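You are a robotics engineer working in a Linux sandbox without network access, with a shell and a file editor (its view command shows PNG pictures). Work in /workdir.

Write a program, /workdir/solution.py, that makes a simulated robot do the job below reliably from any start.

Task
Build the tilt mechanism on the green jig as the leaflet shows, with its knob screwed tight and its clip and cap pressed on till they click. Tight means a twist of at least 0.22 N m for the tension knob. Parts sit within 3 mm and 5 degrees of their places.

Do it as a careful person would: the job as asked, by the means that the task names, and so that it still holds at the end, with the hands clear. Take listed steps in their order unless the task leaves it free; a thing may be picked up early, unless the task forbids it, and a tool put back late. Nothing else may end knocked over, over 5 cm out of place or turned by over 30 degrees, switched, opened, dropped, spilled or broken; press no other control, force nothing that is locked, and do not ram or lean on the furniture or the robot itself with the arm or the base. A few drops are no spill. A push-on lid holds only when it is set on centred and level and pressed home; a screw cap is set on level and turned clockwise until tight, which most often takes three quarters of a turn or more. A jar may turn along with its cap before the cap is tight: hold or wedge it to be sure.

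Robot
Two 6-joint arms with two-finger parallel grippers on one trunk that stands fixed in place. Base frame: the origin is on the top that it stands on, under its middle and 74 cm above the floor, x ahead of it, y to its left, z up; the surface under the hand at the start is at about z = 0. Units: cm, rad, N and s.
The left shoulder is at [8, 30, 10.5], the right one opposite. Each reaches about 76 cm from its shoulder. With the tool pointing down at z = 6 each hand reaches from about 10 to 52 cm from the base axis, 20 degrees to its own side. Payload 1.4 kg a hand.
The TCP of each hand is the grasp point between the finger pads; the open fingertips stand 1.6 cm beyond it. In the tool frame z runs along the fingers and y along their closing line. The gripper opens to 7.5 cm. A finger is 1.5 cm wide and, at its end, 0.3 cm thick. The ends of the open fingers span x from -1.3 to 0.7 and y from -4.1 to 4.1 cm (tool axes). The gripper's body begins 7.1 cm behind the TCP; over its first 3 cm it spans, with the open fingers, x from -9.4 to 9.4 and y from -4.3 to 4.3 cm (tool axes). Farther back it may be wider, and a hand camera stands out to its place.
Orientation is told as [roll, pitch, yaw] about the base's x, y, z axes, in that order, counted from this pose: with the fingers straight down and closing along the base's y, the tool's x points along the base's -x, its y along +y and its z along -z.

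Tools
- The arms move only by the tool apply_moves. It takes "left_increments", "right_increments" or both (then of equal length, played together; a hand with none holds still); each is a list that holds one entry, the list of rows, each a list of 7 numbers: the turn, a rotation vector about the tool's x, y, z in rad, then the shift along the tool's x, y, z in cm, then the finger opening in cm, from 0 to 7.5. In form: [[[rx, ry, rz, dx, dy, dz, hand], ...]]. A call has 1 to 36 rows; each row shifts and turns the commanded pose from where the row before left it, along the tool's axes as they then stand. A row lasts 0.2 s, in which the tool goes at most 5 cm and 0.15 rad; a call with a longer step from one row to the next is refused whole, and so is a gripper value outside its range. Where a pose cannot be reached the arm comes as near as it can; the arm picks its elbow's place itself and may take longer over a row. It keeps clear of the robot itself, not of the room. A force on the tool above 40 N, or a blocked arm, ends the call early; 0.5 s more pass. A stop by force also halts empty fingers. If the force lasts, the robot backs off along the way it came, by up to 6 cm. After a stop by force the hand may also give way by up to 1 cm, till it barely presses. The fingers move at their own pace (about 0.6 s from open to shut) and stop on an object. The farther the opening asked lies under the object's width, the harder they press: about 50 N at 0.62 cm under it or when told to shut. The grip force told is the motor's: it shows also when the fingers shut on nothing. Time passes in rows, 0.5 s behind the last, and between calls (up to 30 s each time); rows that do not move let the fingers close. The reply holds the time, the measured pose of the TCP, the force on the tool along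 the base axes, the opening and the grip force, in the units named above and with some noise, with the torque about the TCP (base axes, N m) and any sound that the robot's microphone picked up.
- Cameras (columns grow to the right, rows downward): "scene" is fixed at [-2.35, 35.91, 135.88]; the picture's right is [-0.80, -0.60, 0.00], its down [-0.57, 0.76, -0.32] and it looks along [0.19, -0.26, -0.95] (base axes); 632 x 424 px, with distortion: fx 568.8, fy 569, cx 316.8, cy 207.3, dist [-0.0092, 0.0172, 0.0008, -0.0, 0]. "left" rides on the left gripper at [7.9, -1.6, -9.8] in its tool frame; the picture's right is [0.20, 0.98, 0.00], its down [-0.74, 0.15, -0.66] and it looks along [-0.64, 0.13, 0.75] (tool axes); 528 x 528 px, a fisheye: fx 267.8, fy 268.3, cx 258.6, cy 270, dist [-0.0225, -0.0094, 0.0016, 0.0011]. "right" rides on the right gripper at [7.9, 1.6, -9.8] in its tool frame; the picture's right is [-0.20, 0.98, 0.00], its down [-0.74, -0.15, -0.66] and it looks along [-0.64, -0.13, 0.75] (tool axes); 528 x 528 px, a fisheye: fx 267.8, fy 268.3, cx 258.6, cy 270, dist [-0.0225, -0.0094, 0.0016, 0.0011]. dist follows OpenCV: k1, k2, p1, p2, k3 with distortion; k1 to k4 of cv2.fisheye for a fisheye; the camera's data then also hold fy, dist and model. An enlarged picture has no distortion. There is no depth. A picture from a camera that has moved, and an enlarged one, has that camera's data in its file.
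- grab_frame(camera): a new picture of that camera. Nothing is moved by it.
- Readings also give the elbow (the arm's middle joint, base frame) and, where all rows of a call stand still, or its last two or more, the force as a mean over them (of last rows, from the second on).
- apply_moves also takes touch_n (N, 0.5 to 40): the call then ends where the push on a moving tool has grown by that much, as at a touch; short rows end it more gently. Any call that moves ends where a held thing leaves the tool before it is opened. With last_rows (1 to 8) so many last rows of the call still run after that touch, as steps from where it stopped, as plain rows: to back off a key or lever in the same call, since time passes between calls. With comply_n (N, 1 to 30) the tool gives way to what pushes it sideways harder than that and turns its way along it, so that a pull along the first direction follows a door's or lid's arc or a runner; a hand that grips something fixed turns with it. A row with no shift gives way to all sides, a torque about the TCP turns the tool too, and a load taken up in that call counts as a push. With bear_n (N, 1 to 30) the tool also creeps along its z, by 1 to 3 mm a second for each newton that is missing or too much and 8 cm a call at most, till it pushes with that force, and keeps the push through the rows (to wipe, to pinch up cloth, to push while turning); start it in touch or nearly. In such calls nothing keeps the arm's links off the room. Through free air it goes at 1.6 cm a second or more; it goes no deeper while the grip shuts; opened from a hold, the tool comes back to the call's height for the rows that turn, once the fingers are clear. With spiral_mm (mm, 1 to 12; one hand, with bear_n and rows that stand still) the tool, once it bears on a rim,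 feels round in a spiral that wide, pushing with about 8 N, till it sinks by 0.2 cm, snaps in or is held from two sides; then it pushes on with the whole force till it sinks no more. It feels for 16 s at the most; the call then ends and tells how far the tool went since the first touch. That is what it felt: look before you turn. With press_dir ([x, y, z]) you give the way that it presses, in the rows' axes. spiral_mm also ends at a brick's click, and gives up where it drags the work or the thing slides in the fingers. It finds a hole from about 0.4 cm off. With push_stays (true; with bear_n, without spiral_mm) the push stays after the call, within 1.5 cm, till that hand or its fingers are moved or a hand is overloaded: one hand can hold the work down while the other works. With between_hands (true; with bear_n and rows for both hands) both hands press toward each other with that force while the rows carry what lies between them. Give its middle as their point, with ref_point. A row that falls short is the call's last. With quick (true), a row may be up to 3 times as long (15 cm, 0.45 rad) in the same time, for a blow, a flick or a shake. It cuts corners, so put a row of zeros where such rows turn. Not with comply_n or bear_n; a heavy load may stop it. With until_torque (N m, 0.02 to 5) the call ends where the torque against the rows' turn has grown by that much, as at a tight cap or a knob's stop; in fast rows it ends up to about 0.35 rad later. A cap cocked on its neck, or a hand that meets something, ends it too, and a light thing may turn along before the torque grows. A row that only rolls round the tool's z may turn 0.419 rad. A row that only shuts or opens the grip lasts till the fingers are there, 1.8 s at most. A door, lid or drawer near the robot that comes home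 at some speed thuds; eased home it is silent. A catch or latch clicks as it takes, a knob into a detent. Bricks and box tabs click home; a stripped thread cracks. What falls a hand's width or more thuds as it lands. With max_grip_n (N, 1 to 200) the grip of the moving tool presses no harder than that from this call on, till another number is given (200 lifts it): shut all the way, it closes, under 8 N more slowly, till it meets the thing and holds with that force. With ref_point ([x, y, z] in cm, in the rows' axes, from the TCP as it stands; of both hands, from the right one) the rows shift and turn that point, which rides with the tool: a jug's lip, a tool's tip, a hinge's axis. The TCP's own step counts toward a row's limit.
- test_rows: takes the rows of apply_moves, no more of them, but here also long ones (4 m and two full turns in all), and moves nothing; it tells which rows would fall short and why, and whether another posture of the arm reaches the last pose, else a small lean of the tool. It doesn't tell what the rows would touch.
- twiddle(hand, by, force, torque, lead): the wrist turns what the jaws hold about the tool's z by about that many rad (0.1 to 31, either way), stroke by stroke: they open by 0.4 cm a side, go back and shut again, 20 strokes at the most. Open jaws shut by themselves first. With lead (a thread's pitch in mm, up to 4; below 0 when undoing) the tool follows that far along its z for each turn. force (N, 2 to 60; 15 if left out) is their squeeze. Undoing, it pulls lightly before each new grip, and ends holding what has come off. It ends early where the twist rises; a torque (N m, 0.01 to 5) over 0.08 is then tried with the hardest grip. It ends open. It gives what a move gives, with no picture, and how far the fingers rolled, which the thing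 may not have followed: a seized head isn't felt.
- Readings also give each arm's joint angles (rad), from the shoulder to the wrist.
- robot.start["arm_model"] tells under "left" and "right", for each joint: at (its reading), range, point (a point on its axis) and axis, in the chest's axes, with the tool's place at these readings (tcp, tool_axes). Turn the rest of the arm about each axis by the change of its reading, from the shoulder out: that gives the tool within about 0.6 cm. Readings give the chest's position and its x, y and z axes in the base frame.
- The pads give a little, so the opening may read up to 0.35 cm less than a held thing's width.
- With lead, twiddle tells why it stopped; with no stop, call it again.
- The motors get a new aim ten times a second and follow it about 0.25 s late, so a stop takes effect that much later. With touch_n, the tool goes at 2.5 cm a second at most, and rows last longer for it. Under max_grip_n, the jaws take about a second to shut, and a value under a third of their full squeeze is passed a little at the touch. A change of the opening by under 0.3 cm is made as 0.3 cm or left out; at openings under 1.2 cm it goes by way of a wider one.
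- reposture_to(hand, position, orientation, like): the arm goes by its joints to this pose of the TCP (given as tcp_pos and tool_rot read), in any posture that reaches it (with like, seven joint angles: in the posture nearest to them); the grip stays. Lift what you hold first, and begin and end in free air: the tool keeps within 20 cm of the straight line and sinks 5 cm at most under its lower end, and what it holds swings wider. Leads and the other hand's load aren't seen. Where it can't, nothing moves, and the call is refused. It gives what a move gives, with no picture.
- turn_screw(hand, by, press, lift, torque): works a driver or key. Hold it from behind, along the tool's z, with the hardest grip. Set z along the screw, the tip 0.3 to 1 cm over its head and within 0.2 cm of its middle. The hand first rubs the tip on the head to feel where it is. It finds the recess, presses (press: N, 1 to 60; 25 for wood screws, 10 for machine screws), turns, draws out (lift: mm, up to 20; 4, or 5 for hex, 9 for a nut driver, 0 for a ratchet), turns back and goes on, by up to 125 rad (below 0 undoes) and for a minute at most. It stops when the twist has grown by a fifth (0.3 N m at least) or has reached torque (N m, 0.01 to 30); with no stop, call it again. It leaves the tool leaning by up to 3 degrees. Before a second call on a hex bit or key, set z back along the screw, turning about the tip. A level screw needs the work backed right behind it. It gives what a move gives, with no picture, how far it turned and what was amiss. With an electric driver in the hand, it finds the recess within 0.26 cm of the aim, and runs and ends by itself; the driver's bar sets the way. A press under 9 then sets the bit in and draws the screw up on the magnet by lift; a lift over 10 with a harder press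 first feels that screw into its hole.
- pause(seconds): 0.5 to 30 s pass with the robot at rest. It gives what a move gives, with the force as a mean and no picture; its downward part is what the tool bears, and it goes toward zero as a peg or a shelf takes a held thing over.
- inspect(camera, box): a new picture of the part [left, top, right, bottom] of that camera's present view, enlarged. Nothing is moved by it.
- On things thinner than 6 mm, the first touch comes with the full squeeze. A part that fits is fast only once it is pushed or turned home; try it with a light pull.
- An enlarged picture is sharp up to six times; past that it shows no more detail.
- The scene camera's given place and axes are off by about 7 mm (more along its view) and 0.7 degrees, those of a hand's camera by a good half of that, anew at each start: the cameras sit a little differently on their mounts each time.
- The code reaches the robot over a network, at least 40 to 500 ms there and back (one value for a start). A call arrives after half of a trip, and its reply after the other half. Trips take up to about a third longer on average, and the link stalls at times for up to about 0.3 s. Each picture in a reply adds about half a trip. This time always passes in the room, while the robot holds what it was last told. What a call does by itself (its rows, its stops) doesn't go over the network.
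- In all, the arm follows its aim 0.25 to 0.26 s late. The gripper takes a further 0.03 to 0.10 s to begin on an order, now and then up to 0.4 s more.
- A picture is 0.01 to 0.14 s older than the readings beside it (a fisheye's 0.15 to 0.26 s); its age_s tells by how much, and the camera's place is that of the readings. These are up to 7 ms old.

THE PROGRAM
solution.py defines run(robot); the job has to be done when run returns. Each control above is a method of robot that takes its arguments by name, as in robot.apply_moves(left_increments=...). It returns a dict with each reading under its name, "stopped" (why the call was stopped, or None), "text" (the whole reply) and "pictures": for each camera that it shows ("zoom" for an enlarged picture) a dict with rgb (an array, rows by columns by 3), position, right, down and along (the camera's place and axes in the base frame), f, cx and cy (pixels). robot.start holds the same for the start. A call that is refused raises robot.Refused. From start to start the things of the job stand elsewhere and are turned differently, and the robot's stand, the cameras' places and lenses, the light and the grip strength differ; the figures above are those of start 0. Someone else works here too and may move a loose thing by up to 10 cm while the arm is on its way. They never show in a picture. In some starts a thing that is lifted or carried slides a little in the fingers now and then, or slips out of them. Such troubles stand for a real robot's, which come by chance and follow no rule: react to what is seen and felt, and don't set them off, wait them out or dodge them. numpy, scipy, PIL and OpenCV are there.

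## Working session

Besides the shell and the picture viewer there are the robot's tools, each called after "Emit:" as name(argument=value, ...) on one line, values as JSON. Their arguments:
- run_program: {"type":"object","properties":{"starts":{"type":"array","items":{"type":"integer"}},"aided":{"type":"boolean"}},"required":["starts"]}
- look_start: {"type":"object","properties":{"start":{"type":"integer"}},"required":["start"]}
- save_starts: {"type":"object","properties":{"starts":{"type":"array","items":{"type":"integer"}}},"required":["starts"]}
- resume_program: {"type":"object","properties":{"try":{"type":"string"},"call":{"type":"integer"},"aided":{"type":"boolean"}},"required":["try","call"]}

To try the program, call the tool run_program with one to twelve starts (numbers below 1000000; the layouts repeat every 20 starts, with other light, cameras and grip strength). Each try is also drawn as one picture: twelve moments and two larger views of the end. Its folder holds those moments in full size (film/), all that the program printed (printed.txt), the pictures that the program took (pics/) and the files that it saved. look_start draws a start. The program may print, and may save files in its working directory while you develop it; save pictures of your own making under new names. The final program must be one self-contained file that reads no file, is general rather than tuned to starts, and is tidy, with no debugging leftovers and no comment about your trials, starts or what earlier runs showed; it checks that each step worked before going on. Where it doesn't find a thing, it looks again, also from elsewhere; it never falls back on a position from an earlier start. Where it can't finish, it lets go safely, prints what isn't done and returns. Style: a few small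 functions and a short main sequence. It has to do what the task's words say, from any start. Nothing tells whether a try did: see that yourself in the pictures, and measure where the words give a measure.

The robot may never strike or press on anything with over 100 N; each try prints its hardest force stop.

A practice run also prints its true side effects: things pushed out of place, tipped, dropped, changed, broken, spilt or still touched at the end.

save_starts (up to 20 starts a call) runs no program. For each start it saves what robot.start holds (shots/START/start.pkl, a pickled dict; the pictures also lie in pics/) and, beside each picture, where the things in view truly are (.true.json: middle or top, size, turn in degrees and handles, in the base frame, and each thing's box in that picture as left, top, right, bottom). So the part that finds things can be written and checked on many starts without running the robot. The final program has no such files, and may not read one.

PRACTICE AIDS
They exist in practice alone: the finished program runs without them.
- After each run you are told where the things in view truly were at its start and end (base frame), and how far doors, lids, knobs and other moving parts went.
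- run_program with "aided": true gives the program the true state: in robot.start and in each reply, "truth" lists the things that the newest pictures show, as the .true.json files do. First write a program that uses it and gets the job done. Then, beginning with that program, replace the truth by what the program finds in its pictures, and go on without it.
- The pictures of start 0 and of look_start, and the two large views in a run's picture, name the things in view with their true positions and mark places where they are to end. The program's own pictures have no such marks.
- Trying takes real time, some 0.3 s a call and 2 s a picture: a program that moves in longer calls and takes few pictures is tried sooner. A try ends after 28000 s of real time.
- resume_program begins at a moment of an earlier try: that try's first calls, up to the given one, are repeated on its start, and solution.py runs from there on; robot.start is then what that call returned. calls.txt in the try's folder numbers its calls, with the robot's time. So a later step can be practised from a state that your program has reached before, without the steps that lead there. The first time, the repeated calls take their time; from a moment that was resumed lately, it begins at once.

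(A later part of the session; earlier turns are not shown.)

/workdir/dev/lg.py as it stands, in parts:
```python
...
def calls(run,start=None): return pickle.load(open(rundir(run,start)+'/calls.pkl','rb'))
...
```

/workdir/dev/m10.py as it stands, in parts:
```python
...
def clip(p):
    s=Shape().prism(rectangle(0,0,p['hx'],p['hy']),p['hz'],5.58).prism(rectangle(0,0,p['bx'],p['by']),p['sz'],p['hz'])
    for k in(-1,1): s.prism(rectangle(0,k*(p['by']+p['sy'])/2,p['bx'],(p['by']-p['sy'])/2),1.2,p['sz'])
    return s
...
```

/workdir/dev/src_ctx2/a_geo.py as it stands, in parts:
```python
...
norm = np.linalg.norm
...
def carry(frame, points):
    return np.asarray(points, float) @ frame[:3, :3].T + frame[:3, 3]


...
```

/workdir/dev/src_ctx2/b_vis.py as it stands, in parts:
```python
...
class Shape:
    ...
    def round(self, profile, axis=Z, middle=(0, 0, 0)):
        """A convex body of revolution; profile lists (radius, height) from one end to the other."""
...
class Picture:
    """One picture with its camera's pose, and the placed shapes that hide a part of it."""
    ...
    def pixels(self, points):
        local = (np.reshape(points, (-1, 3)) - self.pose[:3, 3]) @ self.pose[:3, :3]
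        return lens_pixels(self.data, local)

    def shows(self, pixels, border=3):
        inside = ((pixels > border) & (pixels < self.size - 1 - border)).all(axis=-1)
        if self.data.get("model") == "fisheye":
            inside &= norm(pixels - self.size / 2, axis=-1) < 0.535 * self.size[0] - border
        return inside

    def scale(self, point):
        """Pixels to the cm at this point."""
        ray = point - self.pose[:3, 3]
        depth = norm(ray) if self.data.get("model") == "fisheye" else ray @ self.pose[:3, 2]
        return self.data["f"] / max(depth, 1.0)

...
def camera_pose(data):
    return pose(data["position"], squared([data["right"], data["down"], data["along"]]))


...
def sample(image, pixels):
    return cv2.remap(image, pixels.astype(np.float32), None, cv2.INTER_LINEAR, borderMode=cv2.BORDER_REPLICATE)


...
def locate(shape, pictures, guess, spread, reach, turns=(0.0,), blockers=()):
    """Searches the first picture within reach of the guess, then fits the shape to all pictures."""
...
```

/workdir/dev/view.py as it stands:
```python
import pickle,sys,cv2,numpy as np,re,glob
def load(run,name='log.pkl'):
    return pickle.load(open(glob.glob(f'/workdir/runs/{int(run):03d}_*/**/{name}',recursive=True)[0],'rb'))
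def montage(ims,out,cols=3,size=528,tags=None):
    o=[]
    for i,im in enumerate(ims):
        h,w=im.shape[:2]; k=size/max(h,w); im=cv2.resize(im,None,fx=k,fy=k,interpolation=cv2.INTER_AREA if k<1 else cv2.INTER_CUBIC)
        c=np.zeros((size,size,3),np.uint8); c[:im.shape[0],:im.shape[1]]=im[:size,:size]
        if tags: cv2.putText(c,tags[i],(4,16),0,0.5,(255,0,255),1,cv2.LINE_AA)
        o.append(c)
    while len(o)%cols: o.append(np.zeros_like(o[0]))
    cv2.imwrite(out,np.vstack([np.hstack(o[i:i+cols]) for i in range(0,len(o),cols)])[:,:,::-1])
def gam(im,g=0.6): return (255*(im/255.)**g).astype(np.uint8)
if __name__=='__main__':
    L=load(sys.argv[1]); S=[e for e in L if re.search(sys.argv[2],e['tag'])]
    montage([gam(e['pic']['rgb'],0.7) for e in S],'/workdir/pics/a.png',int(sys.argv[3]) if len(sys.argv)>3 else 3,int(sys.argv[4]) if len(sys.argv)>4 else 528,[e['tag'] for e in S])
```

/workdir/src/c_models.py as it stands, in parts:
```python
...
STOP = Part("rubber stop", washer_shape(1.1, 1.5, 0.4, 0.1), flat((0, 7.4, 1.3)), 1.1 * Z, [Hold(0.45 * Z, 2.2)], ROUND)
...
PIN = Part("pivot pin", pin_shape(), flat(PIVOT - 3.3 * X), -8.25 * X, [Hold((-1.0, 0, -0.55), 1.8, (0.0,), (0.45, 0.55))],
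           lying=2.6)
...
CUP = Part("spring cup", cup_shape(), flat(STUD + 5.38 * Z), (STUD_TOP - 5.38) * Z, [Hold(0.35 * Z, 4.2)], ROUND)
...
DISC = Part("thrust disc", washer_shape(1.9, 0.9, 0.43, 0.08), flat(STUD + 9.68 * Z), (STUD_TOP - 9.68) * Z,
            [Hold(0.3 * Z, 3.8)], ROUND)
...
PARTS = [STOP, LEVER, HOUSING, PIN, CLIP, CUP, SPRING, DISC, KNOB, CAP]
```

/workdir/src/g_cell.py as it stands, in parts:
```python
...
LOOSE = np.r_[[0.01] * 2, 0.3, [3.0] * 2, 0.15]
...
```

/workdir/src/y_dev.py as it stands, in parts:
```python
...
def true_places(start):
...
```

Emit:
run_program(starts=[100,101,102,103,104,105,106,107,108,109], aided=true)

```text
start 100: the program ran to its end; ended at 46 s after 38 calls; force stops 0; side effects: none; picture: runs/018_start100/film.png
truly, at the start (base frame, cm): rubber stop middle [30.2, 16.3, 0.7], turned -146.0 degrees; height lever middle [27.5, 36.7, 0.7], turned -161.0 degrees; rocker housing middle [49.9, 32.4, 2.6], turned 78.0 degrees; pivot pin middle [34.2, -20.2, 2.6], turned -101.0 degrees; spring cup middle [21.8, -9.9, 0.6], turned -140.0 degrees; tension spring middle [9.6, -15.9, 2.0], turned -120.0 degrees; thrust disc middle [27.1, -36.6, 0.5], turned -142.0 degrees; pin clip middle [33.4, -24.9, 3.8], turned -101.0 degrees; tension knob middle [47.5, -23.8, 1.5], turned 35.0 degrees; knob cap middle [22.3, -1.3, 0.9], turned 166.0 degrees; pin rest middle [33.9, -22.6, 1.4], turned -101.0 degrees; mounting plate middle [41.4, -2.0, 6.6], turned -90.0 degrees; stock box middle [69.9, 45.0, 4.5], turned -87.0 degrees; stock box middle [68.9, -48.0, 5.0], turned -92.0 degrees; tilt mechanism leaflet middle [65.0, -2.6, 13.3], turned -92.0 degrees
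truly, at the end (base frame, cm): rubber stop middle [30.2, 16.3, 0.7], turned -146.0 degrees; height lever middle [27.5, 36.7, 0.7], turned -161.0 degrees; rocker housing middle [49.9, 32.4, 2.6], turned 78.0 degrees; pivot pin middle [34.2, -20.2, 2.6], turned -101.0 degrees; spring cup middle [21.8, -9.9, 0.6], turned -140.0 degrees; tension spring middle [9.6, -15.9, 2.0], turned -120.0 degrees; thrust disc middle [27.1, -36.6, 0.5], turned -142.0 degrees; pin clip middle [33.4, -24.9, 3.8], turned -101.0 degrees; tension knob middle [47.5, -23.8, 1.5], turned 35.0 degrees; knob cap middle [22.3, -1.3, 0.9], turned 166.0 degrees; pin rest middle [33.9, -22.6, 1.4], turned -101.0 degrees; mounting plate middle [41.4, -2.0, 6.6], turned -90.0 degrees

start 101: the program ran to its end; ended at 50 s after 38 calls; force stops 0; side effects: none; picture: runs/018_start101/film.png
truly, at the start (base frame, cm): rubber stop middle [22.2, 30.6, 0.7], turned 83.0 degrees; height lever middle [46.3, 47.8, 0.7], turned -12.0 degrees; rocker housing middle [39.7, 30.4, 2.6], turned -6.0 degrees; pivot pin middle [33.0, -13.9, 2.6], turned -113.0 degrees; spring cup middle [20.6, 4.0, 0.6], turned -25.0 degrees; tension spring middle [50.9, -10.3, 2.0], turned -3.0 degrees; thrust disc middle [43.4, -8.0, 0.5], turned -2.0 degrees; pin clip middle [31.2, -18.4, 3.8], turned -113.0 degrees; tension knob middle [55.6, -17.5, 1.5], turned 64.0 degrees; knob cap middle [27.1, 15.0, 0.9], turned 81.0 degrees; pin rest middle [32.2, -16.2, 1.4], turned -113.0 degrees; mounting plate middle [41.4, 8.0, 6.6], turned -90.0 degrees; stock box middle [68.9, -38.0, 5.0], turned -92.0 degrees; tilt mechanism leaflet middle [66.7, 10.1, 13.3], turned -91.0 degrees; stock box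 middle [69.9, 55.0, 4.5], turned -87.0 degrees
truly, at the end (base frame, cm): rubber stop middle [22.2, 30.6, 0.7], turned 83.0 degrees; height lever middle [46.3, 47.8, 0.7], turned -12.0 degrees; rocker housing middle [39.7, 30.4, 2.6], turned -6.0 degrees; pivot pin middle [33.0, -13.9, 2.6], turned -113.0 degrees; spring cup middle [20.6, 4.0, 0.6], turned -25.0 degrees; tension spring middle [50.9, -10.3, 2.0], turned -3.0 degrees; thrust disc middle [43.4, -8.0, 0.5], turned -2.0 degrees; pin clip middle [31.2, -18.4, 3.8], turned -113.0 degrees; tension knob middle [55.6, -17.5, 1.5], turned 64.0 degrees; knob cap middle [27.1, 15.0, 0.9], turned 81.0 degrees; pin rest middle [32.2, -16.2, 1.4], turned -113.0 degrees; mounting plate middle [41.4, 8.0, 6.6], turned -90.0 degrees

start 102: the program ran to its end; ended at 51 s after 38 calls; force stops 0; side effects: none; picture: runs/018_start102/film.png
truly, at the start (base frame, cm): rubber stop middle [41.9, 25.4, 0.7], turned 79.0 degrees; height lever middle [37.0, 49.8, 0.7], turned 147.0 degrees; rocker housing middle [33.2, 32.7, 2.6], turned 7.0 degrees; pivot pin middle [25.0, -1.7, 2.6], turned -102.0 degrees; spring cup middle [47.9, -9.5, 0.6], turned 15.0 degrees; tension spring middle [38.2, -15.2, 2.0], turned 67.0 degrees; thrust disc middle [56.1, -19.6, 0.5], turned -110.0 degrees; pin clip middle [24.1, -6.4, 3.8], turned -102.0 degrees; tension knob middle [40.7, -28.7, 1.5], turned 121.0 degrees; knob cap middle [55.7, 40.1, 0.9], turned 6.0 degrees; mounting plate middle [41.4, 8.0, 6.6], turned -90.0 degrees; stock box middle [68.9, -38.0, 5.0], turned -92.0 degrees; pin rest middle [24.6, -4.1, 1.4], turned -102.0 degrees; tilt mechanism leaflet middle [63.6, 6.0, 13.3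], turned -87.0 degrees; stock box middle [69.9, 55.0, 4.5], turned -87.0 degrees
truly, at the end (base frame, cm): rubber stop middle [41.9, 25.4, 0.7], turned 79.0 degrees; height lever middle [37.0, 49.8, 0.7], turned 147.0 degrees; rocker housing middle [33.2, 32.7, 2.6], turned 7.0 degrees; pivot pin middle [25.0, -1.7, 2.6], turned -102.0 degrees; spring cup middle [47.9, -9.5, 0.6], turned 15.0 degrees; tension spring middle [38.2, -15.2, 2.0], turned 67.0 degrees; thrust disc middle [56.1, -19.6, 0.5], turned -110.0 degrees; pin clip middle [24.1, -6.4, 3.8], turned -102.0 degrees; tension knob middle [40.7, -28.7, 1.5], turned 121.0 degrees; knob cap middle [55.7, 40.1, 0.9], turned 6.0 degrees; pin rest middle [24.6, -4.1, 1.4], turned -102.0 degrees; mounting plate middle [41.4, 8.0, 6.6], turned -90.0 degrees

start 103: the program ran to its end; ended at 52 s after 38 calls; force stops 0; side effects: none; picture: runs/018_start103/film.png
truly, at the start (base frame, cm): rubber stop middle [28.4, 2.9, 0.7], turned -34.0 degrees; height lever middle [30.0, 39.6, 0.7], turned 51.0 degrees; rocker housing middle [49.0, 31.4, 2.6], turned 63.0 degrees; pivot pin middle [36.7, -9.7, 2.6], turned -111.0 degrees; spring cup middle [17.9, -9.7, 0.6], turned -97.0 degrees; tension spring middle [52.4, -10.0, 2.0], turned 134.0 degrees; thrust disc middle [30.1, -22.6, 0.5], turned -167.0 degrees; pin clip middle [35.2, -14.3, 3.8], turned -111.0 degrees; tension knob middle [20.6, 6.1, 1.5], turned 1.0 degrees; knob cap middle [30.7, 24.0, 0.9], turned 63.0 degrees; pin rest middle [36.0, -12.0, 1.4], turned -111.0 degrees; mounting plate middle [41.4, 8.0, 6.6], turned -90.0 degrees; stock box middle [68.9, -38.0, 5.0], turned -92.0 degrees; tilt mechanism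 leaflet middle [66.8, 8.0, 13.3], turned -90.0 degrees; stock box middle [69.9, 55.0, 4.5], turned -87.0 degrees
truly, at the end (base frame, cm): rubber stop middle [28.4, 2.9, 0.7], turned -34.0 degrees; height lever middle [30.0, 39.6, 0.7], turned 51.0 degrees; rocker housing middle [49.0, 31.4, 2.6], turned 63.0 degrees; pivot pin middle [36.7, -9.7, 2.6], turned -111.0 degrees; spring cup middle [17.9, -9.7, 0.6], turned -97.0 degrees; tension spring middle [52.4, -10.0, 2.0], turned 134.0 degrees; thrust disc middle [30.1, -22.6, 0.5], turned -167.0 degrees; pin clip middle [35.2, -14.3, 3.8], turned -111.0 degrees; tension knob middle [20.6, 6.1, 1.5], turned 1.0 degrees; knob cap middle [30.7, 24.0, 0.9], turned 63.0 degrees; pin rest middle [36.0, -12.0, 1.4], turned -111.0 degrees; mounting plate middle [41.4, 8.0, 6.6], turned -90.0 degrees

start 104: the program ran to its end; ended at 56 s after 38 calls; force stops 0; side effects: none; picture: runs/018_start104/film.png
truly, at the start (base frame, cm): rubber stop middle [51.5, 12.7, 0.7], turned 0.0 degrees; height lever middle [30.2, 36.5, 0.7], turned -77.0 degrees; rocker housing middle [32.1, 19.7, 2.6], turned 32.0 degrees; pivot pin middle [41.3, -22.5, 2.6], turned -103.0 degrees; spring cup middle [26.7, -32.5, 0.6], turned 111.0 degrees; tension spring middle [42.5, -44.1, 2.0], turned -52.0 degrees; thrust disc middle [52.7, -26.6, 0.5], turned -162.0 degrees; pin clip middle [40.3, -27.3, 3.8], turned -103.0 degrees; tension knob middle [25.0, -6.0, 1.5], turned -87.0 degrees; knob cap middle [47.2, 17.5, 0.9], turned -38.0 degrees; pin rest middle [40.8, -24.9, 1.4], turned -103.0 degrees; mounting plate middle [41.4, -2.0, 6.6], turned -90.0 degrees; stock box middle [69.9, 45.0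, 4.5], turned -87.0 degrees; stock box middle [68.9, -48.0, 5.0], turned -92.0 degrees; tilt mechanism leaflet middle [66.8, -2.0, 13.3], turned -90.0 degrees
truly, at the end (base frame, cm): rubber stop middle [51.5, 12.7, 0.7], turned 0.0 degrees; height lever middle [30.2, 36.5, 0.7], turned -77.0 degrees; rocker housing middle [32.1, 19.7, 2.6], turned 32.0 degrees; pivot pin middle [41.3, -22.5, 2.6], turned -103.0 degrees; spring cup middle [26.7, -32.5, 0.6], turned 111.0 degrees; tension spring middle [42.5, -44.1, 2.0], turned -52.0 degrees; thrust disc middle [52.7, -26.6, 0.5], turned -162.0 degrees; pin clip middle [40.3, -27.3, 3.8], turned -103.0 degrees; tension knob middle [25.0, -6.0, 1.5], turned -87.0 degrees; knob cap middle [47.2, 17.5, 0.9], turned -38.0 degrees; mounting plate middle [41.4, -2.0, 6.6], turned -90.0 degrees; pin rest middle [40.8, -24.9, 1.4], turned -103.0 degrees

start 105: the program ran to its end; ended at 48 s after 38 calls; force stops 0; side effects: none; picture: runs/018_start105/film.png
truly, at the start (base frame, cm): rubber stop middle [29.2, 19.1, 0.7], turned -41.0 degrees; height lever middle [41.5, 44.1, 0.7], turned -74.0 degrees; rocker housing middle [21.9, 26.5, 2.6], turned 86.0 degrees; pivot pin middle [39.4, -3.9, 2.6], turned -91.0 degrees; spring cup middle [48.3, -10.1, 0.6], turned 8.0 degrees; tension spring middle [27.7, -8.0, 2.0], turned -85.0 degrees; thrust disc middle [28.2, -30.7, 0.5], turned 8.0 degrees; pin clip middle [39.4, -8.7, 3.8], turned -91.0 degrees; tension knob middle [21.9, -2.1, 1.5], turned 91.0 degrees; knob cap middle [43.1, 32.3, 0.9], turned -33.0 degrees; mounting plate middle [41.4, 13.0, 6.6], turned -90.0 degrees; tilt mechanism leaflet middle [63.6, 26.1,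 13.3], turned -86.0 degrees; pin rest middle [39.5, -6.3, 1.4], turned -91.0 degrees; stock box middle [68.9, -33.0, 5.0], turned -92.0 degrees; stock box middle [69.9, 60.0, 4.5], turned -87.0 degrees
truly, at the end (base frame, cm): rubber stop middle [29.2, 19.1, 0.7], turned -41.0 degrees; height lever middle [41.5, 44.1, 0.7], turned -74.0 degrees; rocker housing middle [21.9, 26.5, 2.6], turned 86.0 degrees; pivot pin middle [39.4, -3.9, 2.6], turned -91.0 degrees; spring cup middle [48.3, -10.1, 0.6], turned 8.0 degrees; tension spring middle [27.7, -8.0, 2.0], turned -85.0 degrees; thrust disc middle [28.2, -30.7, 0.5], turned 8.0 degrees; pin clip middle [39.4, -8.7, 3.8], turned -91.0 degrees; tension knob middle [21.9, -2.1, 1.5], turned 91.0 degrees; knob cap middle [43.1, 32.3, 0.9], turned -33.0 degrees; pin rest middle [39.5, -6.3, 1.4], turned -91.0 degrees; mounting plate middle [41.4, 13.0, 6.6], turned -90.0 degrees

start 106: the program ran to its end; ended at 48 s after 38 calls; force stops 0; side effects: none; picture: runs/018_start106/film.png
truly, at the start (base frame, cm): rubber stop middle [22.2, 9.6, 0.7], turned 127.0 degrees; height lever middle [52.6, 48.8, 0.7], turned -148.0 degrees; rocker housing middle [44.7, 32.3, 2.6], turned 164.0 degrees; pivot pin middle [34.5, -10.1, 2.6], turned -76.0 degrees; spring cup middle [15.0, -2.2, 0.6], turned -149.0 degrees; tension spring middle [43.0, -23.4, 2.0], turned 15.0 degrees; thrust disc middle [24.8, -31.0, 0.5], turned -169.0 degrees; pin clip middle [35.8, -14.8, 3.8], turned -76.0 degrees; tension knob middle [42.2, -33.3, 1.5], turned 119.0 degrees; knob cap middle [23.5, 24.5, 0.9], turned -125.0 degrees; pin rest middle [35.2, -12.4, 1.4], turned -76.0 degrees; mounting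 plate middle [41.4, 8.0, 6.6], turned -90.0 degrees; stock box middle [68.9, -38.0, 5.0], turned -92.0 degrees; tilt mechanism leaflet middle [66.2, 5.8, 13.3], turned -91.0 degrees; stock box middle [69.9, 55.0, 4.5], turned -87.0 degrees
truly, at the end (base frame, cm): rubber stop middle [22.2, 9.6, 0.7], turned 127.0 degrees; height lever middle [52.6, 48.8, 0.7], turned -148.0 degrees; rocker housing middle [44.7, 32.3, 2.6], turned 164.0 degrees; pivot pin middle [34.5, -10.1, 2.6], turned -76.0 degrees; spring cup middle [15.0, -2.2, 0.6], turned -149.0 degrees; tension spring middle [43.0, -23.4, 2.0], turned 15.0 degrees; thrust disc middle [24.8, -31.0, 0.5], turned -169.0 degrees; pin clip middle [35.8, -14.8, 3.8], turned -76.0 degrees; tension knob middle [42.2, -33.3, 1.5], turned 119.0 degrees; knob cap middle [23.5, 24.5, 0.9], turned -125.0 degrees; pin rest middle [35.2, -12.4, 1.4], turned -76.0 degrees; mounting plate middle [41.4, 8.0, 6.6], turned -90.0 degrees

start 107: the program ran to its end; ended at 55 s after 38 calls; force stops 0; side effects: none; picture: runs/018_start107/film.png
truly, at the start (base frame, cm): rubber stop middle [24.9, 17.1, 0.7], turned 97.0 degrees; height lever middle [32.2, 27.4, 0.7], turned 171.0 degrees; rocker housing middle [43.5, 25.8, 2.6], turned -107.0 degrees; pivot pin middle [39.6, -19.9, 2.6], turned -77.0 degrees; spring cup middle [23.6, -28.8, 0.6], turned 15.0 degrees; tension spring middle [50.0, -19.8, 2.0], turned -150.0 degrees; thrust disc middle [32.4, -38.0, 0.5], turned 1.0 degrees; pin clip middle [40.8, -24.6, 3.8], turned -77.0 degrees; tension knob middle [23.1, 1.1, 1.5], turned 161.0 degrees; knob cap middle [16.5, 28.2, 0.9], turned 89.0 degrees; pin rest middle [40.3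, -22.3, 1.4], turned -77.0 degrees; mounting plate middle [41.4, -2.0, 6.6], turned -90.0 degrees; stock box middle [69.9, 45.0, 4.5], turned -87.0 degrees; stock box middle [68.9, -48.0, 5.0], turned -92.0 degrees; tilt mechanism leaflet middle [66.8, -2.0, 13.3], turned -90.0 degrees
truly, at the end (base frame, cm): rubber stop middle [24.9, 17.1, 0.7], turned 97.0 degrees; height lever middle [32.2, 27.4, 0.7], turned 171.0 degrees; rocker housing middle [43.5, 25.8, 2.6], turned -107.0 degrees; pivot pin middle [39.6, -19.9, 2.6], turned -77.0 degrees; spring cup middle [23.6, -28.8, 0.6], turned 15.0 degrees; tension spring middle [50.0, -19.8, 2.0], turned -150.0 degrees; thrust disc middle [32.4, -38.0, 0.5], turned 1.0 degrees; pin clip middle [40.8, -24.6, 3.8], turned -77.0 degrees; tension knob middle [23.1, 1.1, 1.5], turned 161.0 degrees; knob cap middle [16.5, 28.2, 0.9], turned 89.0 degrees; pin rest middle [40.3, -22.3, 1.4], turned -77.0 degrees; mounting plate middle [41.4, -2.0, 6.6], turned -90.0 degrees

start 108: the program ran to its end; ended at 56 s after 38 calls; force stops 0; side effects: none; picture: runs/018_start108/film.png
truly, at the start (base frame, cm): rubber stop middle [31.5, 45.5, 0.7], turned 108.0 degrees; height lever middle [48.4, 39.8, 0.7], turned 151.0 degrees; rocker housing middle [20.9, 11.5, 2.6], turned 123.0 degrees; pivot pin middle [27.9, -3.6, 2.6], turned -84.0 degrees; spring cup middle [15.3, -11.7, 0.6], turned 29.0 degrees; tension spring middle [46.8, -13.2, 2.0], turned 16.0 degrees; thrust disc middle [24.0, -17.8, 0.5], turned -147.0 degrees; pin clip middle [28.6, -8.4, 3.8], turned -84.0 degrees; tension knob middle [39.1, -13.7, 1.5], turned -106.0 degrees; knob cap middle [53.2, 23.9, 0.9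], turned 95.0 degrees; mounting plate middle [41.4, 13.0, 6.6], turned -90.0 degrees; pin rest middle [28.3, -6.0, 1.4], turned -84.0 degrees; stock box middle [68.9, -33.0, 5.0], turned -92.0 degrees; tilt mechanism leaflet middle [66.8, 13.0, 13.3], turned -90.0 degrees; stock box middle [69.9, 60.0, 4.5], turned -87.0 degrees
truly, at the end (base frame, cm): rubber stop middle [31.5, 45.5, 0.7], turned 108.0 degrees; height lever middle [48.4, 39.8, 0.7], turned 151.0 degrees; rocker housing middle [20.9, 11.5, 2.6], turned 123.0 degrees; pivot pin middle [27.9, -3.6, 2.6], turned -84.0 degrees; spring cup middle [15.3, -11.7, 0.6], turned 29.0 degrees; tension spring middle [46.8, -13.2, 2.0], turned 16.0 degrees; thrust disc middle [24.0, -17.8, 0.5], turned -147.0 degrees; pin clip middle [28.6, -8.4, 3.8], turned -84.0 degrees; tension knob middle [39.1, -13.7, 1.5], turned -106.0 degrees; knob cap middle [53.2, 23.9, 0.9], turned 95.0 degrees; pin rest middle [28.3, -6.0, 1.4], turned -84.0 degrees; mounting plate middle [41.4, 13.0, 6.6], turned -90.0 degrees

start 109: the program ran to its end; ended at 59 s after 38 calls; force stops 0; side effects: none; picture: runs/018_start109/film.png
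truly, at the start (base frame, cm): rubber stop middle [36.2, -2.4, 0.7], turned -17.0 degrees; height lever middle [40.5, 52.8, 0.7], turned 143.0 degrees; rocker housing middle [40.1, 31.4, 2.6], turned -5.0 degrees; pivot pin middle [27.1, -2.1, 2.6], turned -118.0 degrees; spring cup middle [20.5, 16.6, 0.6], turned 121.0 degrees; tension spring middle [27.4, -23.9, 2.0], turned 164.0 degrees; thrust disc middle [41.9, -14.5, 0.5], turned 124.0 degrees; pin clip middle [25.0, -6.4, 3.8], turned -118.0 degrees; tension knob middle [50.9, -19.7, 1.5], turned 88.0 degrees; knob cap middle [18.4, 35.2, 0.9], turned 106.0 degrees; mounting plate middle [41.4, 13.0, 6.6], turned -90.0 degrees; tilt mechanism leaflet middle [65.0, 18.3, 13.3], turned -92.0 degrees; stock box middle [68.9, -33.0, 5.0], turned -92.0 degrees; pin rest middle [26.1, -4.3, 1.4], turned -118.0 degrees; stock box middle [69.9, 60.0, 4.5], turned -87.0 degrees
truly, at the end (base frame, cm): rubber stop middle [36.2, -2.4, 0.7], turned -17.0 degrees; height lever middle [40.5, 52.8, 0.7], turned 143.0 degrees; rocker housing middle [40.1, 31.4, 2.6], turned -5.0 degrees; pivot pin middle [27.1, -2.1, 2.6], turned -118.0 degrees; spring cup middle [20.5, 16.6, 0.6], turned 121.0 degrees; tension spring middle [27.4, -23.9, 2.0], turned 164.0 degrees; thrust disc middle [41.9, -14.5, 0.5], turned 124.0 degrees; pin clip middle [25.0, -6.4, 3.8], turned -118.0 degrees; tension knob middle [50.9, -19.7, 1.5], turned 88.0 degrees; knob cap middle [18.4, 35.2, 0.9], turned 106.0 degrees; pin rest middle [26.1, -4.3, 1.4], turned -118.0 degrees; mounting plate middle [41.4, 13.0, 6.6], turned -90.0 degrees
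```

```bash
cd /workdir/dev; cat > s1.py <<'E'
from lg import *
from view import montage
def pics(run,s):
    st,L=calls(run,s); out=[]
    for n,kw,r in L:
        if n in('grab_frame','inspect'):
            p=dict(list(r['pictures'].values())[0]); p['rgb']=cv2.imdecode(p['rgb'],1); out.append((n,kw['camera'],p,r))
    return st,out
if __name__=='__main__':
    ims=[]
    for s in range(100,110):
        st,P=pics(18,s); ims.append(P[0][2]['rgb']); print(s,P[0][2]['position'],P[0][2]['f'],P[0][2]['rgb'].shape, [t['name'] for t in st['truth'] if t['name'] not in [u['name'] for u in P[0][3]['truth']]])
    ims=[cv2.resize(i,(530,356),interpolation=cv2.INTER_AREA) for i in ims[:9]]
    cv2.imwrite('/workdir/pics/a.png',np.vstack([np.hstack(ims[i:i+3]) for i in (0,3,6)])[:,:,::-1])
E
python3 s1.py
```

```text
100 [ 11.04  32.56 102.37] 429.7 (424, 632, 3) ['mounting plate', 'stock box', 'stock box', 'tilt mechanism leaflet']
101 [-12.   -36.46  87.01] 568.8 (424, 632, 3) ['pin rest', 'mounting plate', 'stock box', 'tilt mechanism leaflet', 'stock box']
102 [  9.09  15.7  108.27] 529.0 (424, 632, 3) ['mounting plate', 'stock box', 'pin rest', 'tilt mechanism leaflet', 'stock box']
103 [  4.91 -14.91  98.8 ] 392.5 (424, 632, 3) ['pin rest', 'mounting plate', 'stock box', 'tilt mechanism leaflet', 'stock box']
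104 [-33.81  87.75 143.9 ] 568.8 (424, 632, 3) ['pin rest', 'mounting plate', 'stock box', 'stock box', 'tilt mechanism leaflet']
105 [ -6.35  22.67 101.78] 451.6 (424, 632, 3) ['mounting plate', 'tilt mechanism leaflet', 'pin rest', 'stock box', 'stock box']
106 [  0.76   6.19 114.56] 556.2 (424, 632, 3) ['pin rest', 'mounting plate', 'stock box', 'tilt mechanism leaflet', 'stock box']
107 [ 13.67  13.3  102.64] 457.9 (424, 632, 3) ['pin rest', 'mounting plate', 'stock box', 'stock box', 'tilt mechanism leaflet']
108 [-14.24  18.73 138.27] 568.8 (424, 632, 3) ['mounting plate', 'pin rest', 'stock box', 'tilt mechanism leaflet', 'stock box']
109 [ 10.76  36.2  108.57] 496.1 (424, 632, 3) ['mounting plate', 'tilt mechanism leaflet', 'stock box', 'pin rest', 'stock box']
```

View /workdir/pics/a.png

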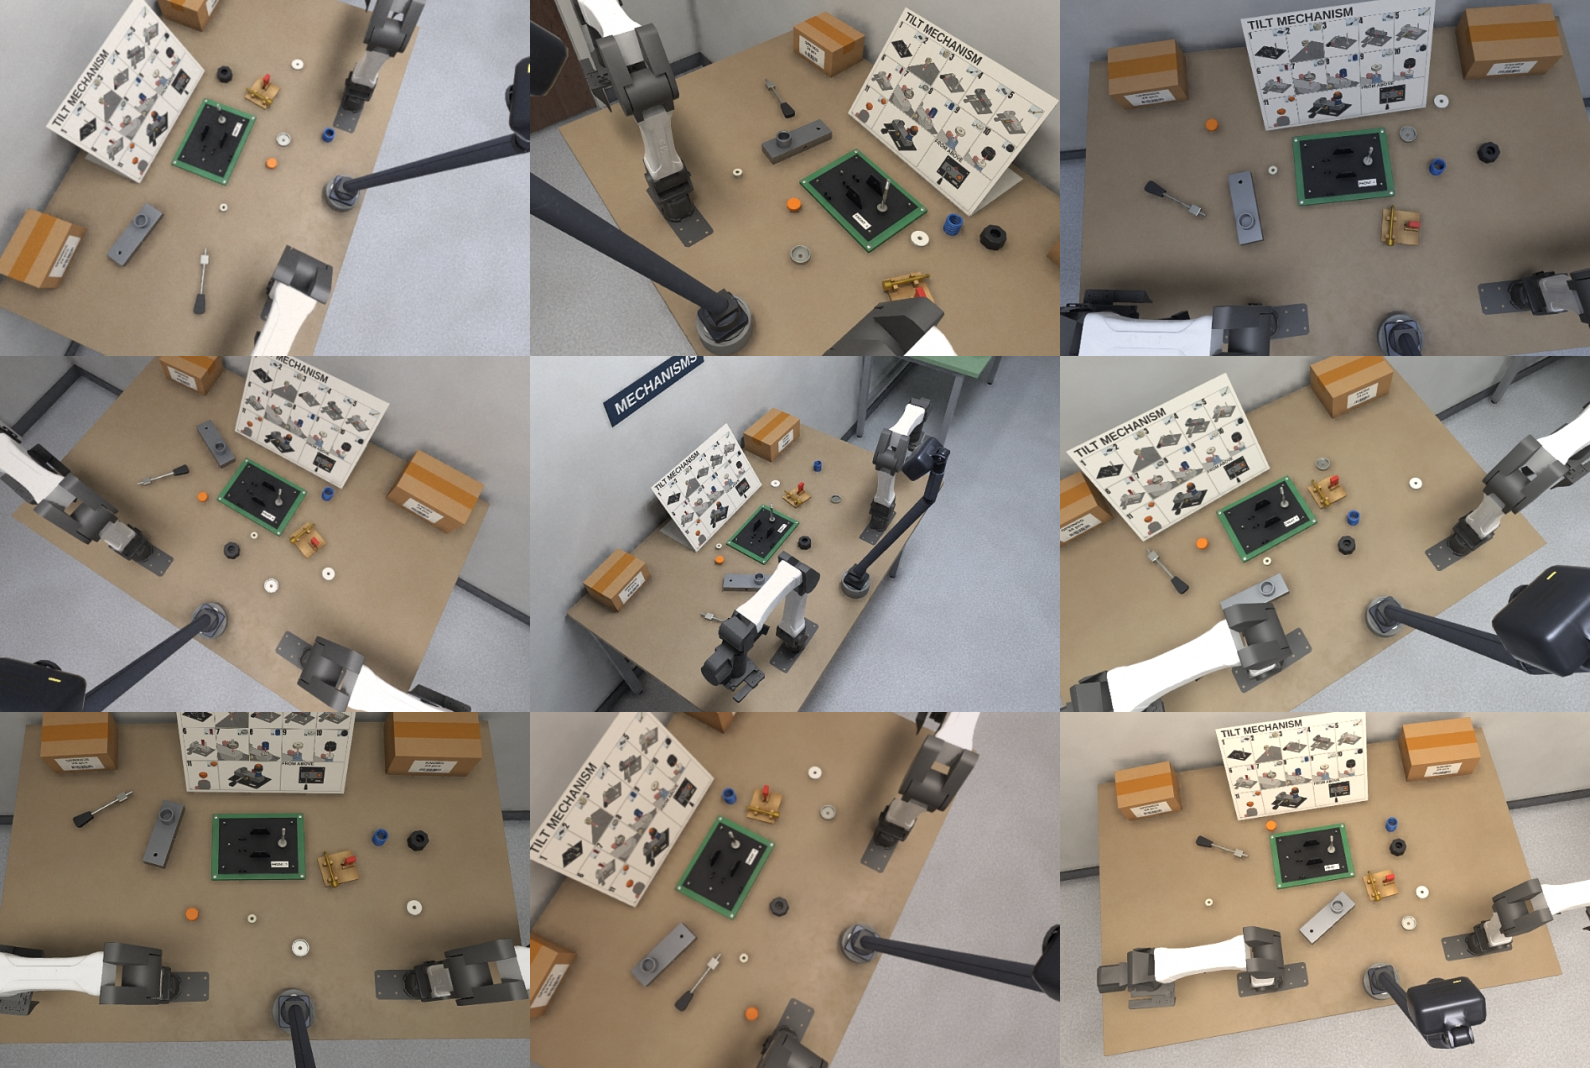

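```bash
cd /workdir/dev; cat > s2.py <<'E'
from s1 import *
import collections
def table_tone(pic):
    g=np.mgrid[10:55:2.,-50:51:2.,0:1].reshape(3,-1).T
    px=pic.pixels(g); px=px[pic.shows(px)]
    t=sample(pic.tone,px[None])[0]
    warm=(t[:,0]-t[:,2]>0.15)
    return np.median(t[warm],axis=0)
M=np.array([[1/3,1/3,1/3],[1,-1,0],[0,1,-1]])
if __name__=='__main__':
  ims=[]
  for s in (100,102,104,106,107,108):
    st,P=pics(18,s)
    for k in (0,-6 if s%4 else -2):
        n,cam,p,r=P[k]; pic=Picture(p,camera_pose(p)); t=table_tone(pic); print(s,cam,(M@t).round(2))
        f=(pic.tone-t)@M.T
        ims.append(np.clip(128+f[...,[1,0,2]]*[400,100,300],0,255).astype(np.uint8))
  montage(ims,'/workdir/pics/a.png',4,400)
  res=collections.defaultdict(list)
  for s in range(100,110):
    st,P=pics(18,s); t=table_tone(Picture(P[0][2],camera_pose(P[0][2])))
    res['table'].append(M@t)
    names=[x for x in P[0][3]['truth'] if x['name'] in [p.name for p in PARTS]]
    pic=Picture(P[0][2],camera_pose(P[0][2]))
    f=(pic.tone-t)@M.T
    for x in names:
        l,tp,r,b=x['box']; c=f[max(tp,0):b+1,max(l,0):r+1].reshape(-1,3); d=norm(c*[.3,1,1],axis=1); c=c[d>=np.percentile(d,80)]
        res[x['name']].append(np.median(c,axis=0))
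  for k,v in res.items(): v=np.array(v); print(f'{k:16s}',v.min(0),np.median(v,0),v.max(0))
E
python3 s2.py
```

```text
100 scene [5.09 0.11 0.15]
100 right [5.06 0.08 0.14]
102 scene [4.81 0.08 0.1 ]
102 left [4.68 0.12 0.15]
104 scene [5.04 0.1  0.15]
104 right [4.98 0.1  0.14]
106 scene [4.82 0.13 0.21]
106 left [4.8  0.11 0.19]
107 scene [4.97 0.16 0.22]
107 left [4.78 0.13 0.21]
108 scene [5.13 0.16 0.24]
108 right [5.   0.13 0.22]Traceback (most recent call last):
  File "/workdir/dev/s2.py", line 27, in <module>
    l,tp,r,b=x['box']; c=f[max(tp,0):b+1,max(l,0):r+1].reshape(-1,3); d=norm(c*[.3,1,1],axis=1); c=c[d>=np.percentile(d,80)]
             ~^^^^^^^
KeyError: 'box'
```

View /workdir/pics/a.png

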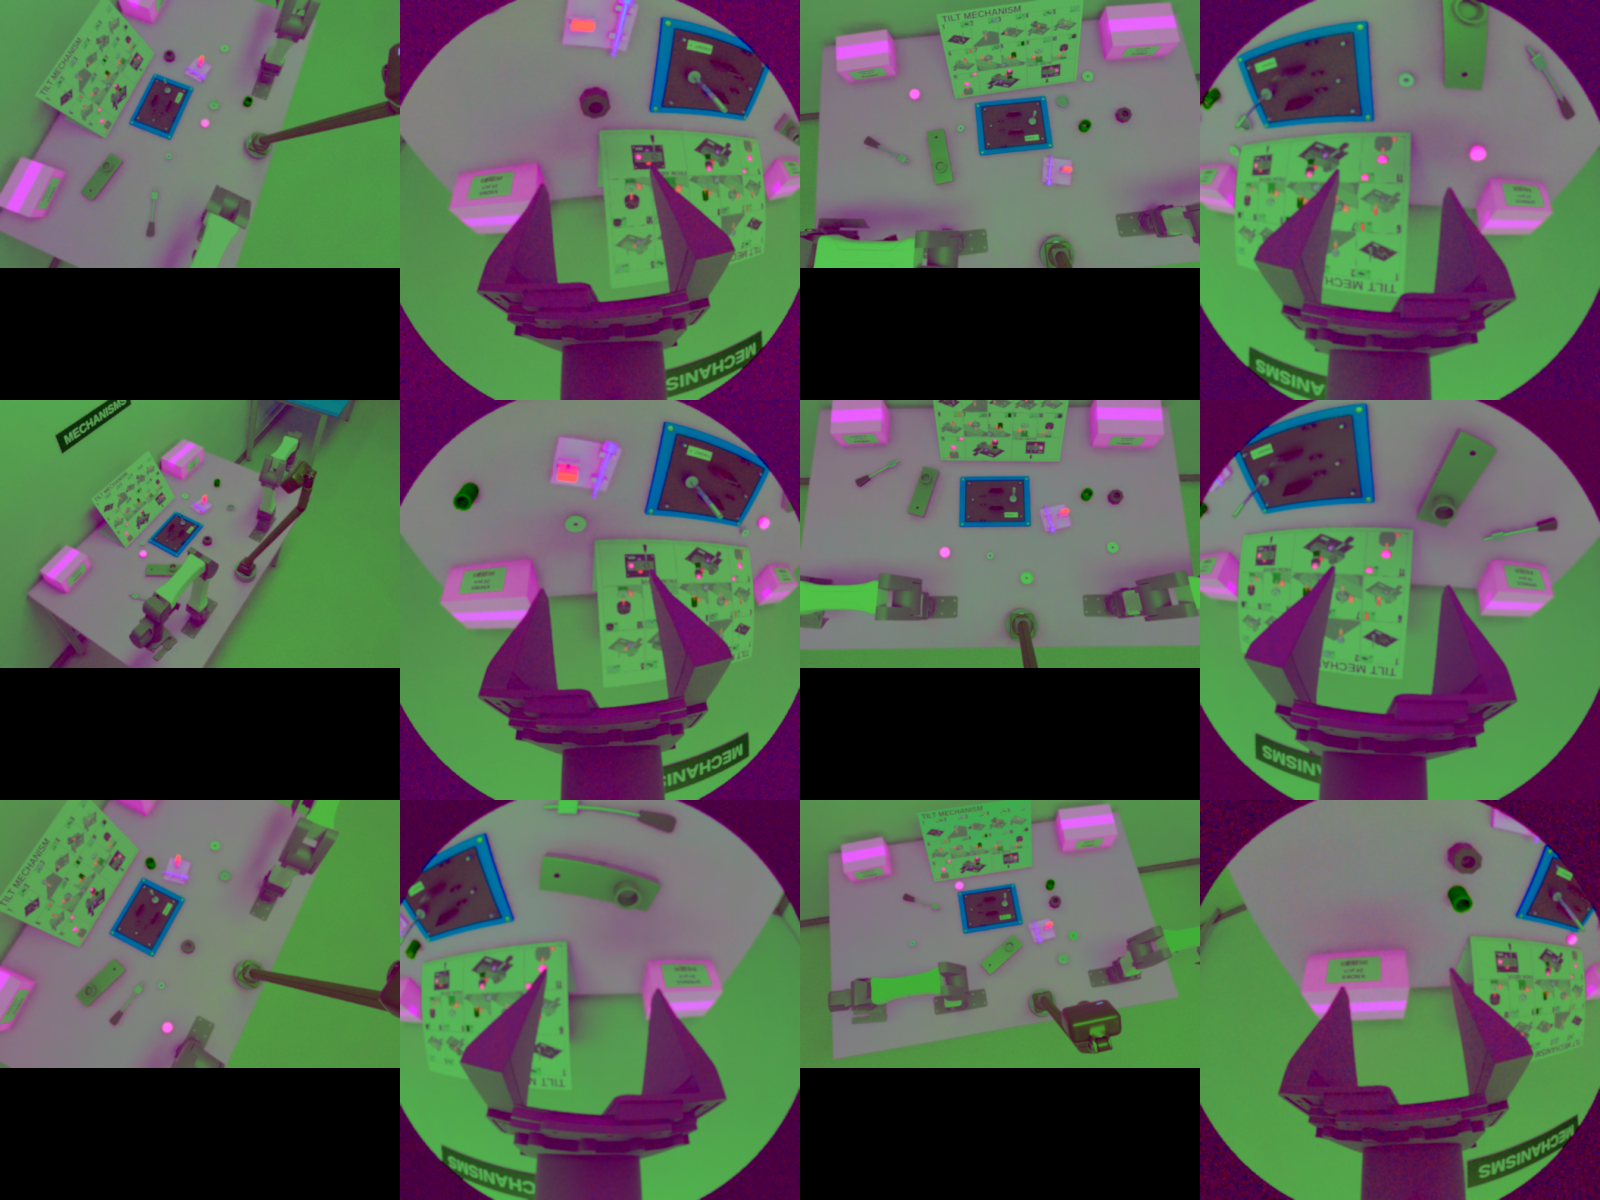

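```bash
cd /workdir/dev; cat > s3.py <<'E'
from s2 import *
SPOT={'rubber stop':[(.75,0,1.4),(-.75,0,1.4),(0,.75,1.4),(0,-.75,1.4)],'height lever':[(-11.5,0,1.33)],'rocker housing':[(-3,0,2.58),(-6,0,2.58)],'pivot pin':[(x,0,.2) for x in(-.7,1,3,5)],'pin clip':[(0,0,5.5)],
 'spring cup':[(1.2,0,.3),(-1.2,0,.3),(0,1.2,.3),(0,-1.2,.3)],'tension spring':[(1.45,0,3.8),(-1.45,0,3.8),(0,1.45,3.8),(0,-1.45,3.8)],'thrust disc':[(1.2,0,.9),(-1.2,0,.9),(0,1.2,.9),(0,-1.2,.9)],'tension knob':[(1.7,0,3),(-1.7,0,3),(0,1.7,3),(0,-1.7,3)],'knob cap':[(0,0,1.8)]}
res=collections.defaultdict(list); sh=collections.defaultdict(list)
for s in range(100,110):
    st,P=pics(18,s); jig,pl=true_places(st); pic=Picture(P[0][2],camera_pose(P[0][2])); t=table_tone(pic); f=(pic.tone-t)@M.T
    zs=[Picture(p[2],pic.pose) for p in P if p[0]=='inspect']
    zs=[Picture(p[2],camera_pose(p[2])) for p in P if p[0]=='inspect']
    for part,T in pl.items():
        T=jig@T; c=carry(T,part.shape.skin.mean(0))
        z=min(zs,key=lambda z:norm(z.pixels(c)[0]-z.size/2)/z.scale(c))
        fit=locate(part.shape,[z],T,LOOSE,2.5,(0,)); sh[part.name].append(fit.share)
        if fit.share>.4: res[part.name].append(np.median(sample(f.astype(np.float32),pic.pixels(carry(fit.pose,SPOT[part.name]))[None])[0],axis=0))
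        if part is PIN and fit.share>.4: res['wood'].append(np.median(sample(f.astype(np.float32),pic.pixels(carry(fit.pose,[(1,-2,-1.6),(6,-2.5,-1.6),(6.5,-6,-1.6)]))[None])[0],axis=0))
        if part in(CUP,DISC,STOP): sh[part.name+' as others'].append(max(locate(o.shape,[z],fit.pose,LOOSE,1.,(0,)).share for o in (CUP,DISC,STOP) if o is not part))
    if s==100: print(zs[0].size,zs[0].data['f'],zs[0].data['cx'],norm(zs[0].pose-pic.pose))
for k,v in res.items(): v=np.array(v); print(f'{k:16s}',v.min(0),np.median(v,0),v.max(0))
for k,v in sh.items(): print(f'{k:26s}',np.array(v))
E
python3 s3.py
```

```text
[632 421] 2550.7 602.5 0.0
rubber stop      [ 0.31 -0.12 -0.09] [ 0.37 -0.08 -0.08] [ 0.45 -0.07 -0.07]
height lever     [-0.83 -0.14 -0.21] [-0.76 -0.11 -0.21] [-0.59 -0.1  -0.18]
rocker housing   [-0.25 -0.14 -0.21] [ 0.   -0.13 -0.2 ] [ 0.22 -0.12 -0.19]
pivot pin        [-0.34  0.06  0.39] [-0.2   0.08  0.42] [-0.08  0.11  0.47]
wood             [-0.23  0.08 -0.07] [-0.03  0.09  0.18] [0.04 0.1  0.19]
pin clip         [-0.32  0.69 -0.12] [-0.25  0.74 -0.08] [-0.11  0.8  -0.05]
spring cup       [-0.11 -0.12 -0.17] [ 0.3  -0.11 -0.14] [ 0.63 -0.09 -0.11]
tension spring   [-0.33 -0.4  -0.56] [-0.26 -0.32 -0.51] [-0.19 -0.22 -0.4 ]
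thrust disc      [ 0.45 -0.16 -0.19] [ 0.5  -0.1  -0.13] [ 0.53 -0.08 -0.11]
tension knob     [-0.82 -0.12 -0.2 ] [-0.69 -0.11 -0.19] [-0.44 -0.1  -0.16]
knob cap         [-0.15  0.3   0.31] [-0.11  0.39  0.63] [0.04 0.43 0.7 ]
rubber stop                [0.86 0.92 0.82 0.82 0.85 0.89 0.92 0.8  0.84 0.89]
rubber stop as others      [0.19 0.23 0.2  0.2  0.22 0.24 0.19 0.14 0.25 0.22]
height lever               [0.83 0.75 0.78 0.56 0.39 0.63 0.55 0.61 0.75 0.74]
rocker housing             [0.87 0.96 0.86 0.84 0.69 0.69 0.85 0.81 0.85 0.94]
pivot pin                  [0.79 0.79 0.8  0.73 0.77 0.81 0.75 0.73 0.79 0.86]
pin clip                   [0.54 0.25 0.44 0.51 0.77 0.67 0.62 0.6  0.67 0.66]
spring cup                 [0.71 0.73 0.87 0.88 0.78 0.76 0.92 0.82 0.9  0.81]
spring cup as others       [0.62 0.48 0.68 0.56 0.66 0.57 0.52 0.67 0.76 0.6 ]
tension spring             [0.63 0.77 0.77 0.82 0.72 0.74 0.68 0.7  0.78 0.64]
thrust disc                [0.93 0.97 0.94 0.85 0.91 0.96 0.94 0.9  0.89 0.93]
thrust disc as others      [0.43 0.41 0.3  0.41 0.51 0.39 0.36 0.33 0.3  0.38]
tension knob               [0.46 0.41 0.54 0.55 0.58 0.49 0.49 0.44 0.64 0.47]
knob cap                   [0.95 0.83 0.87 0.88 0.89 0.89 0.93 0.85 0.84 0.88]
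```

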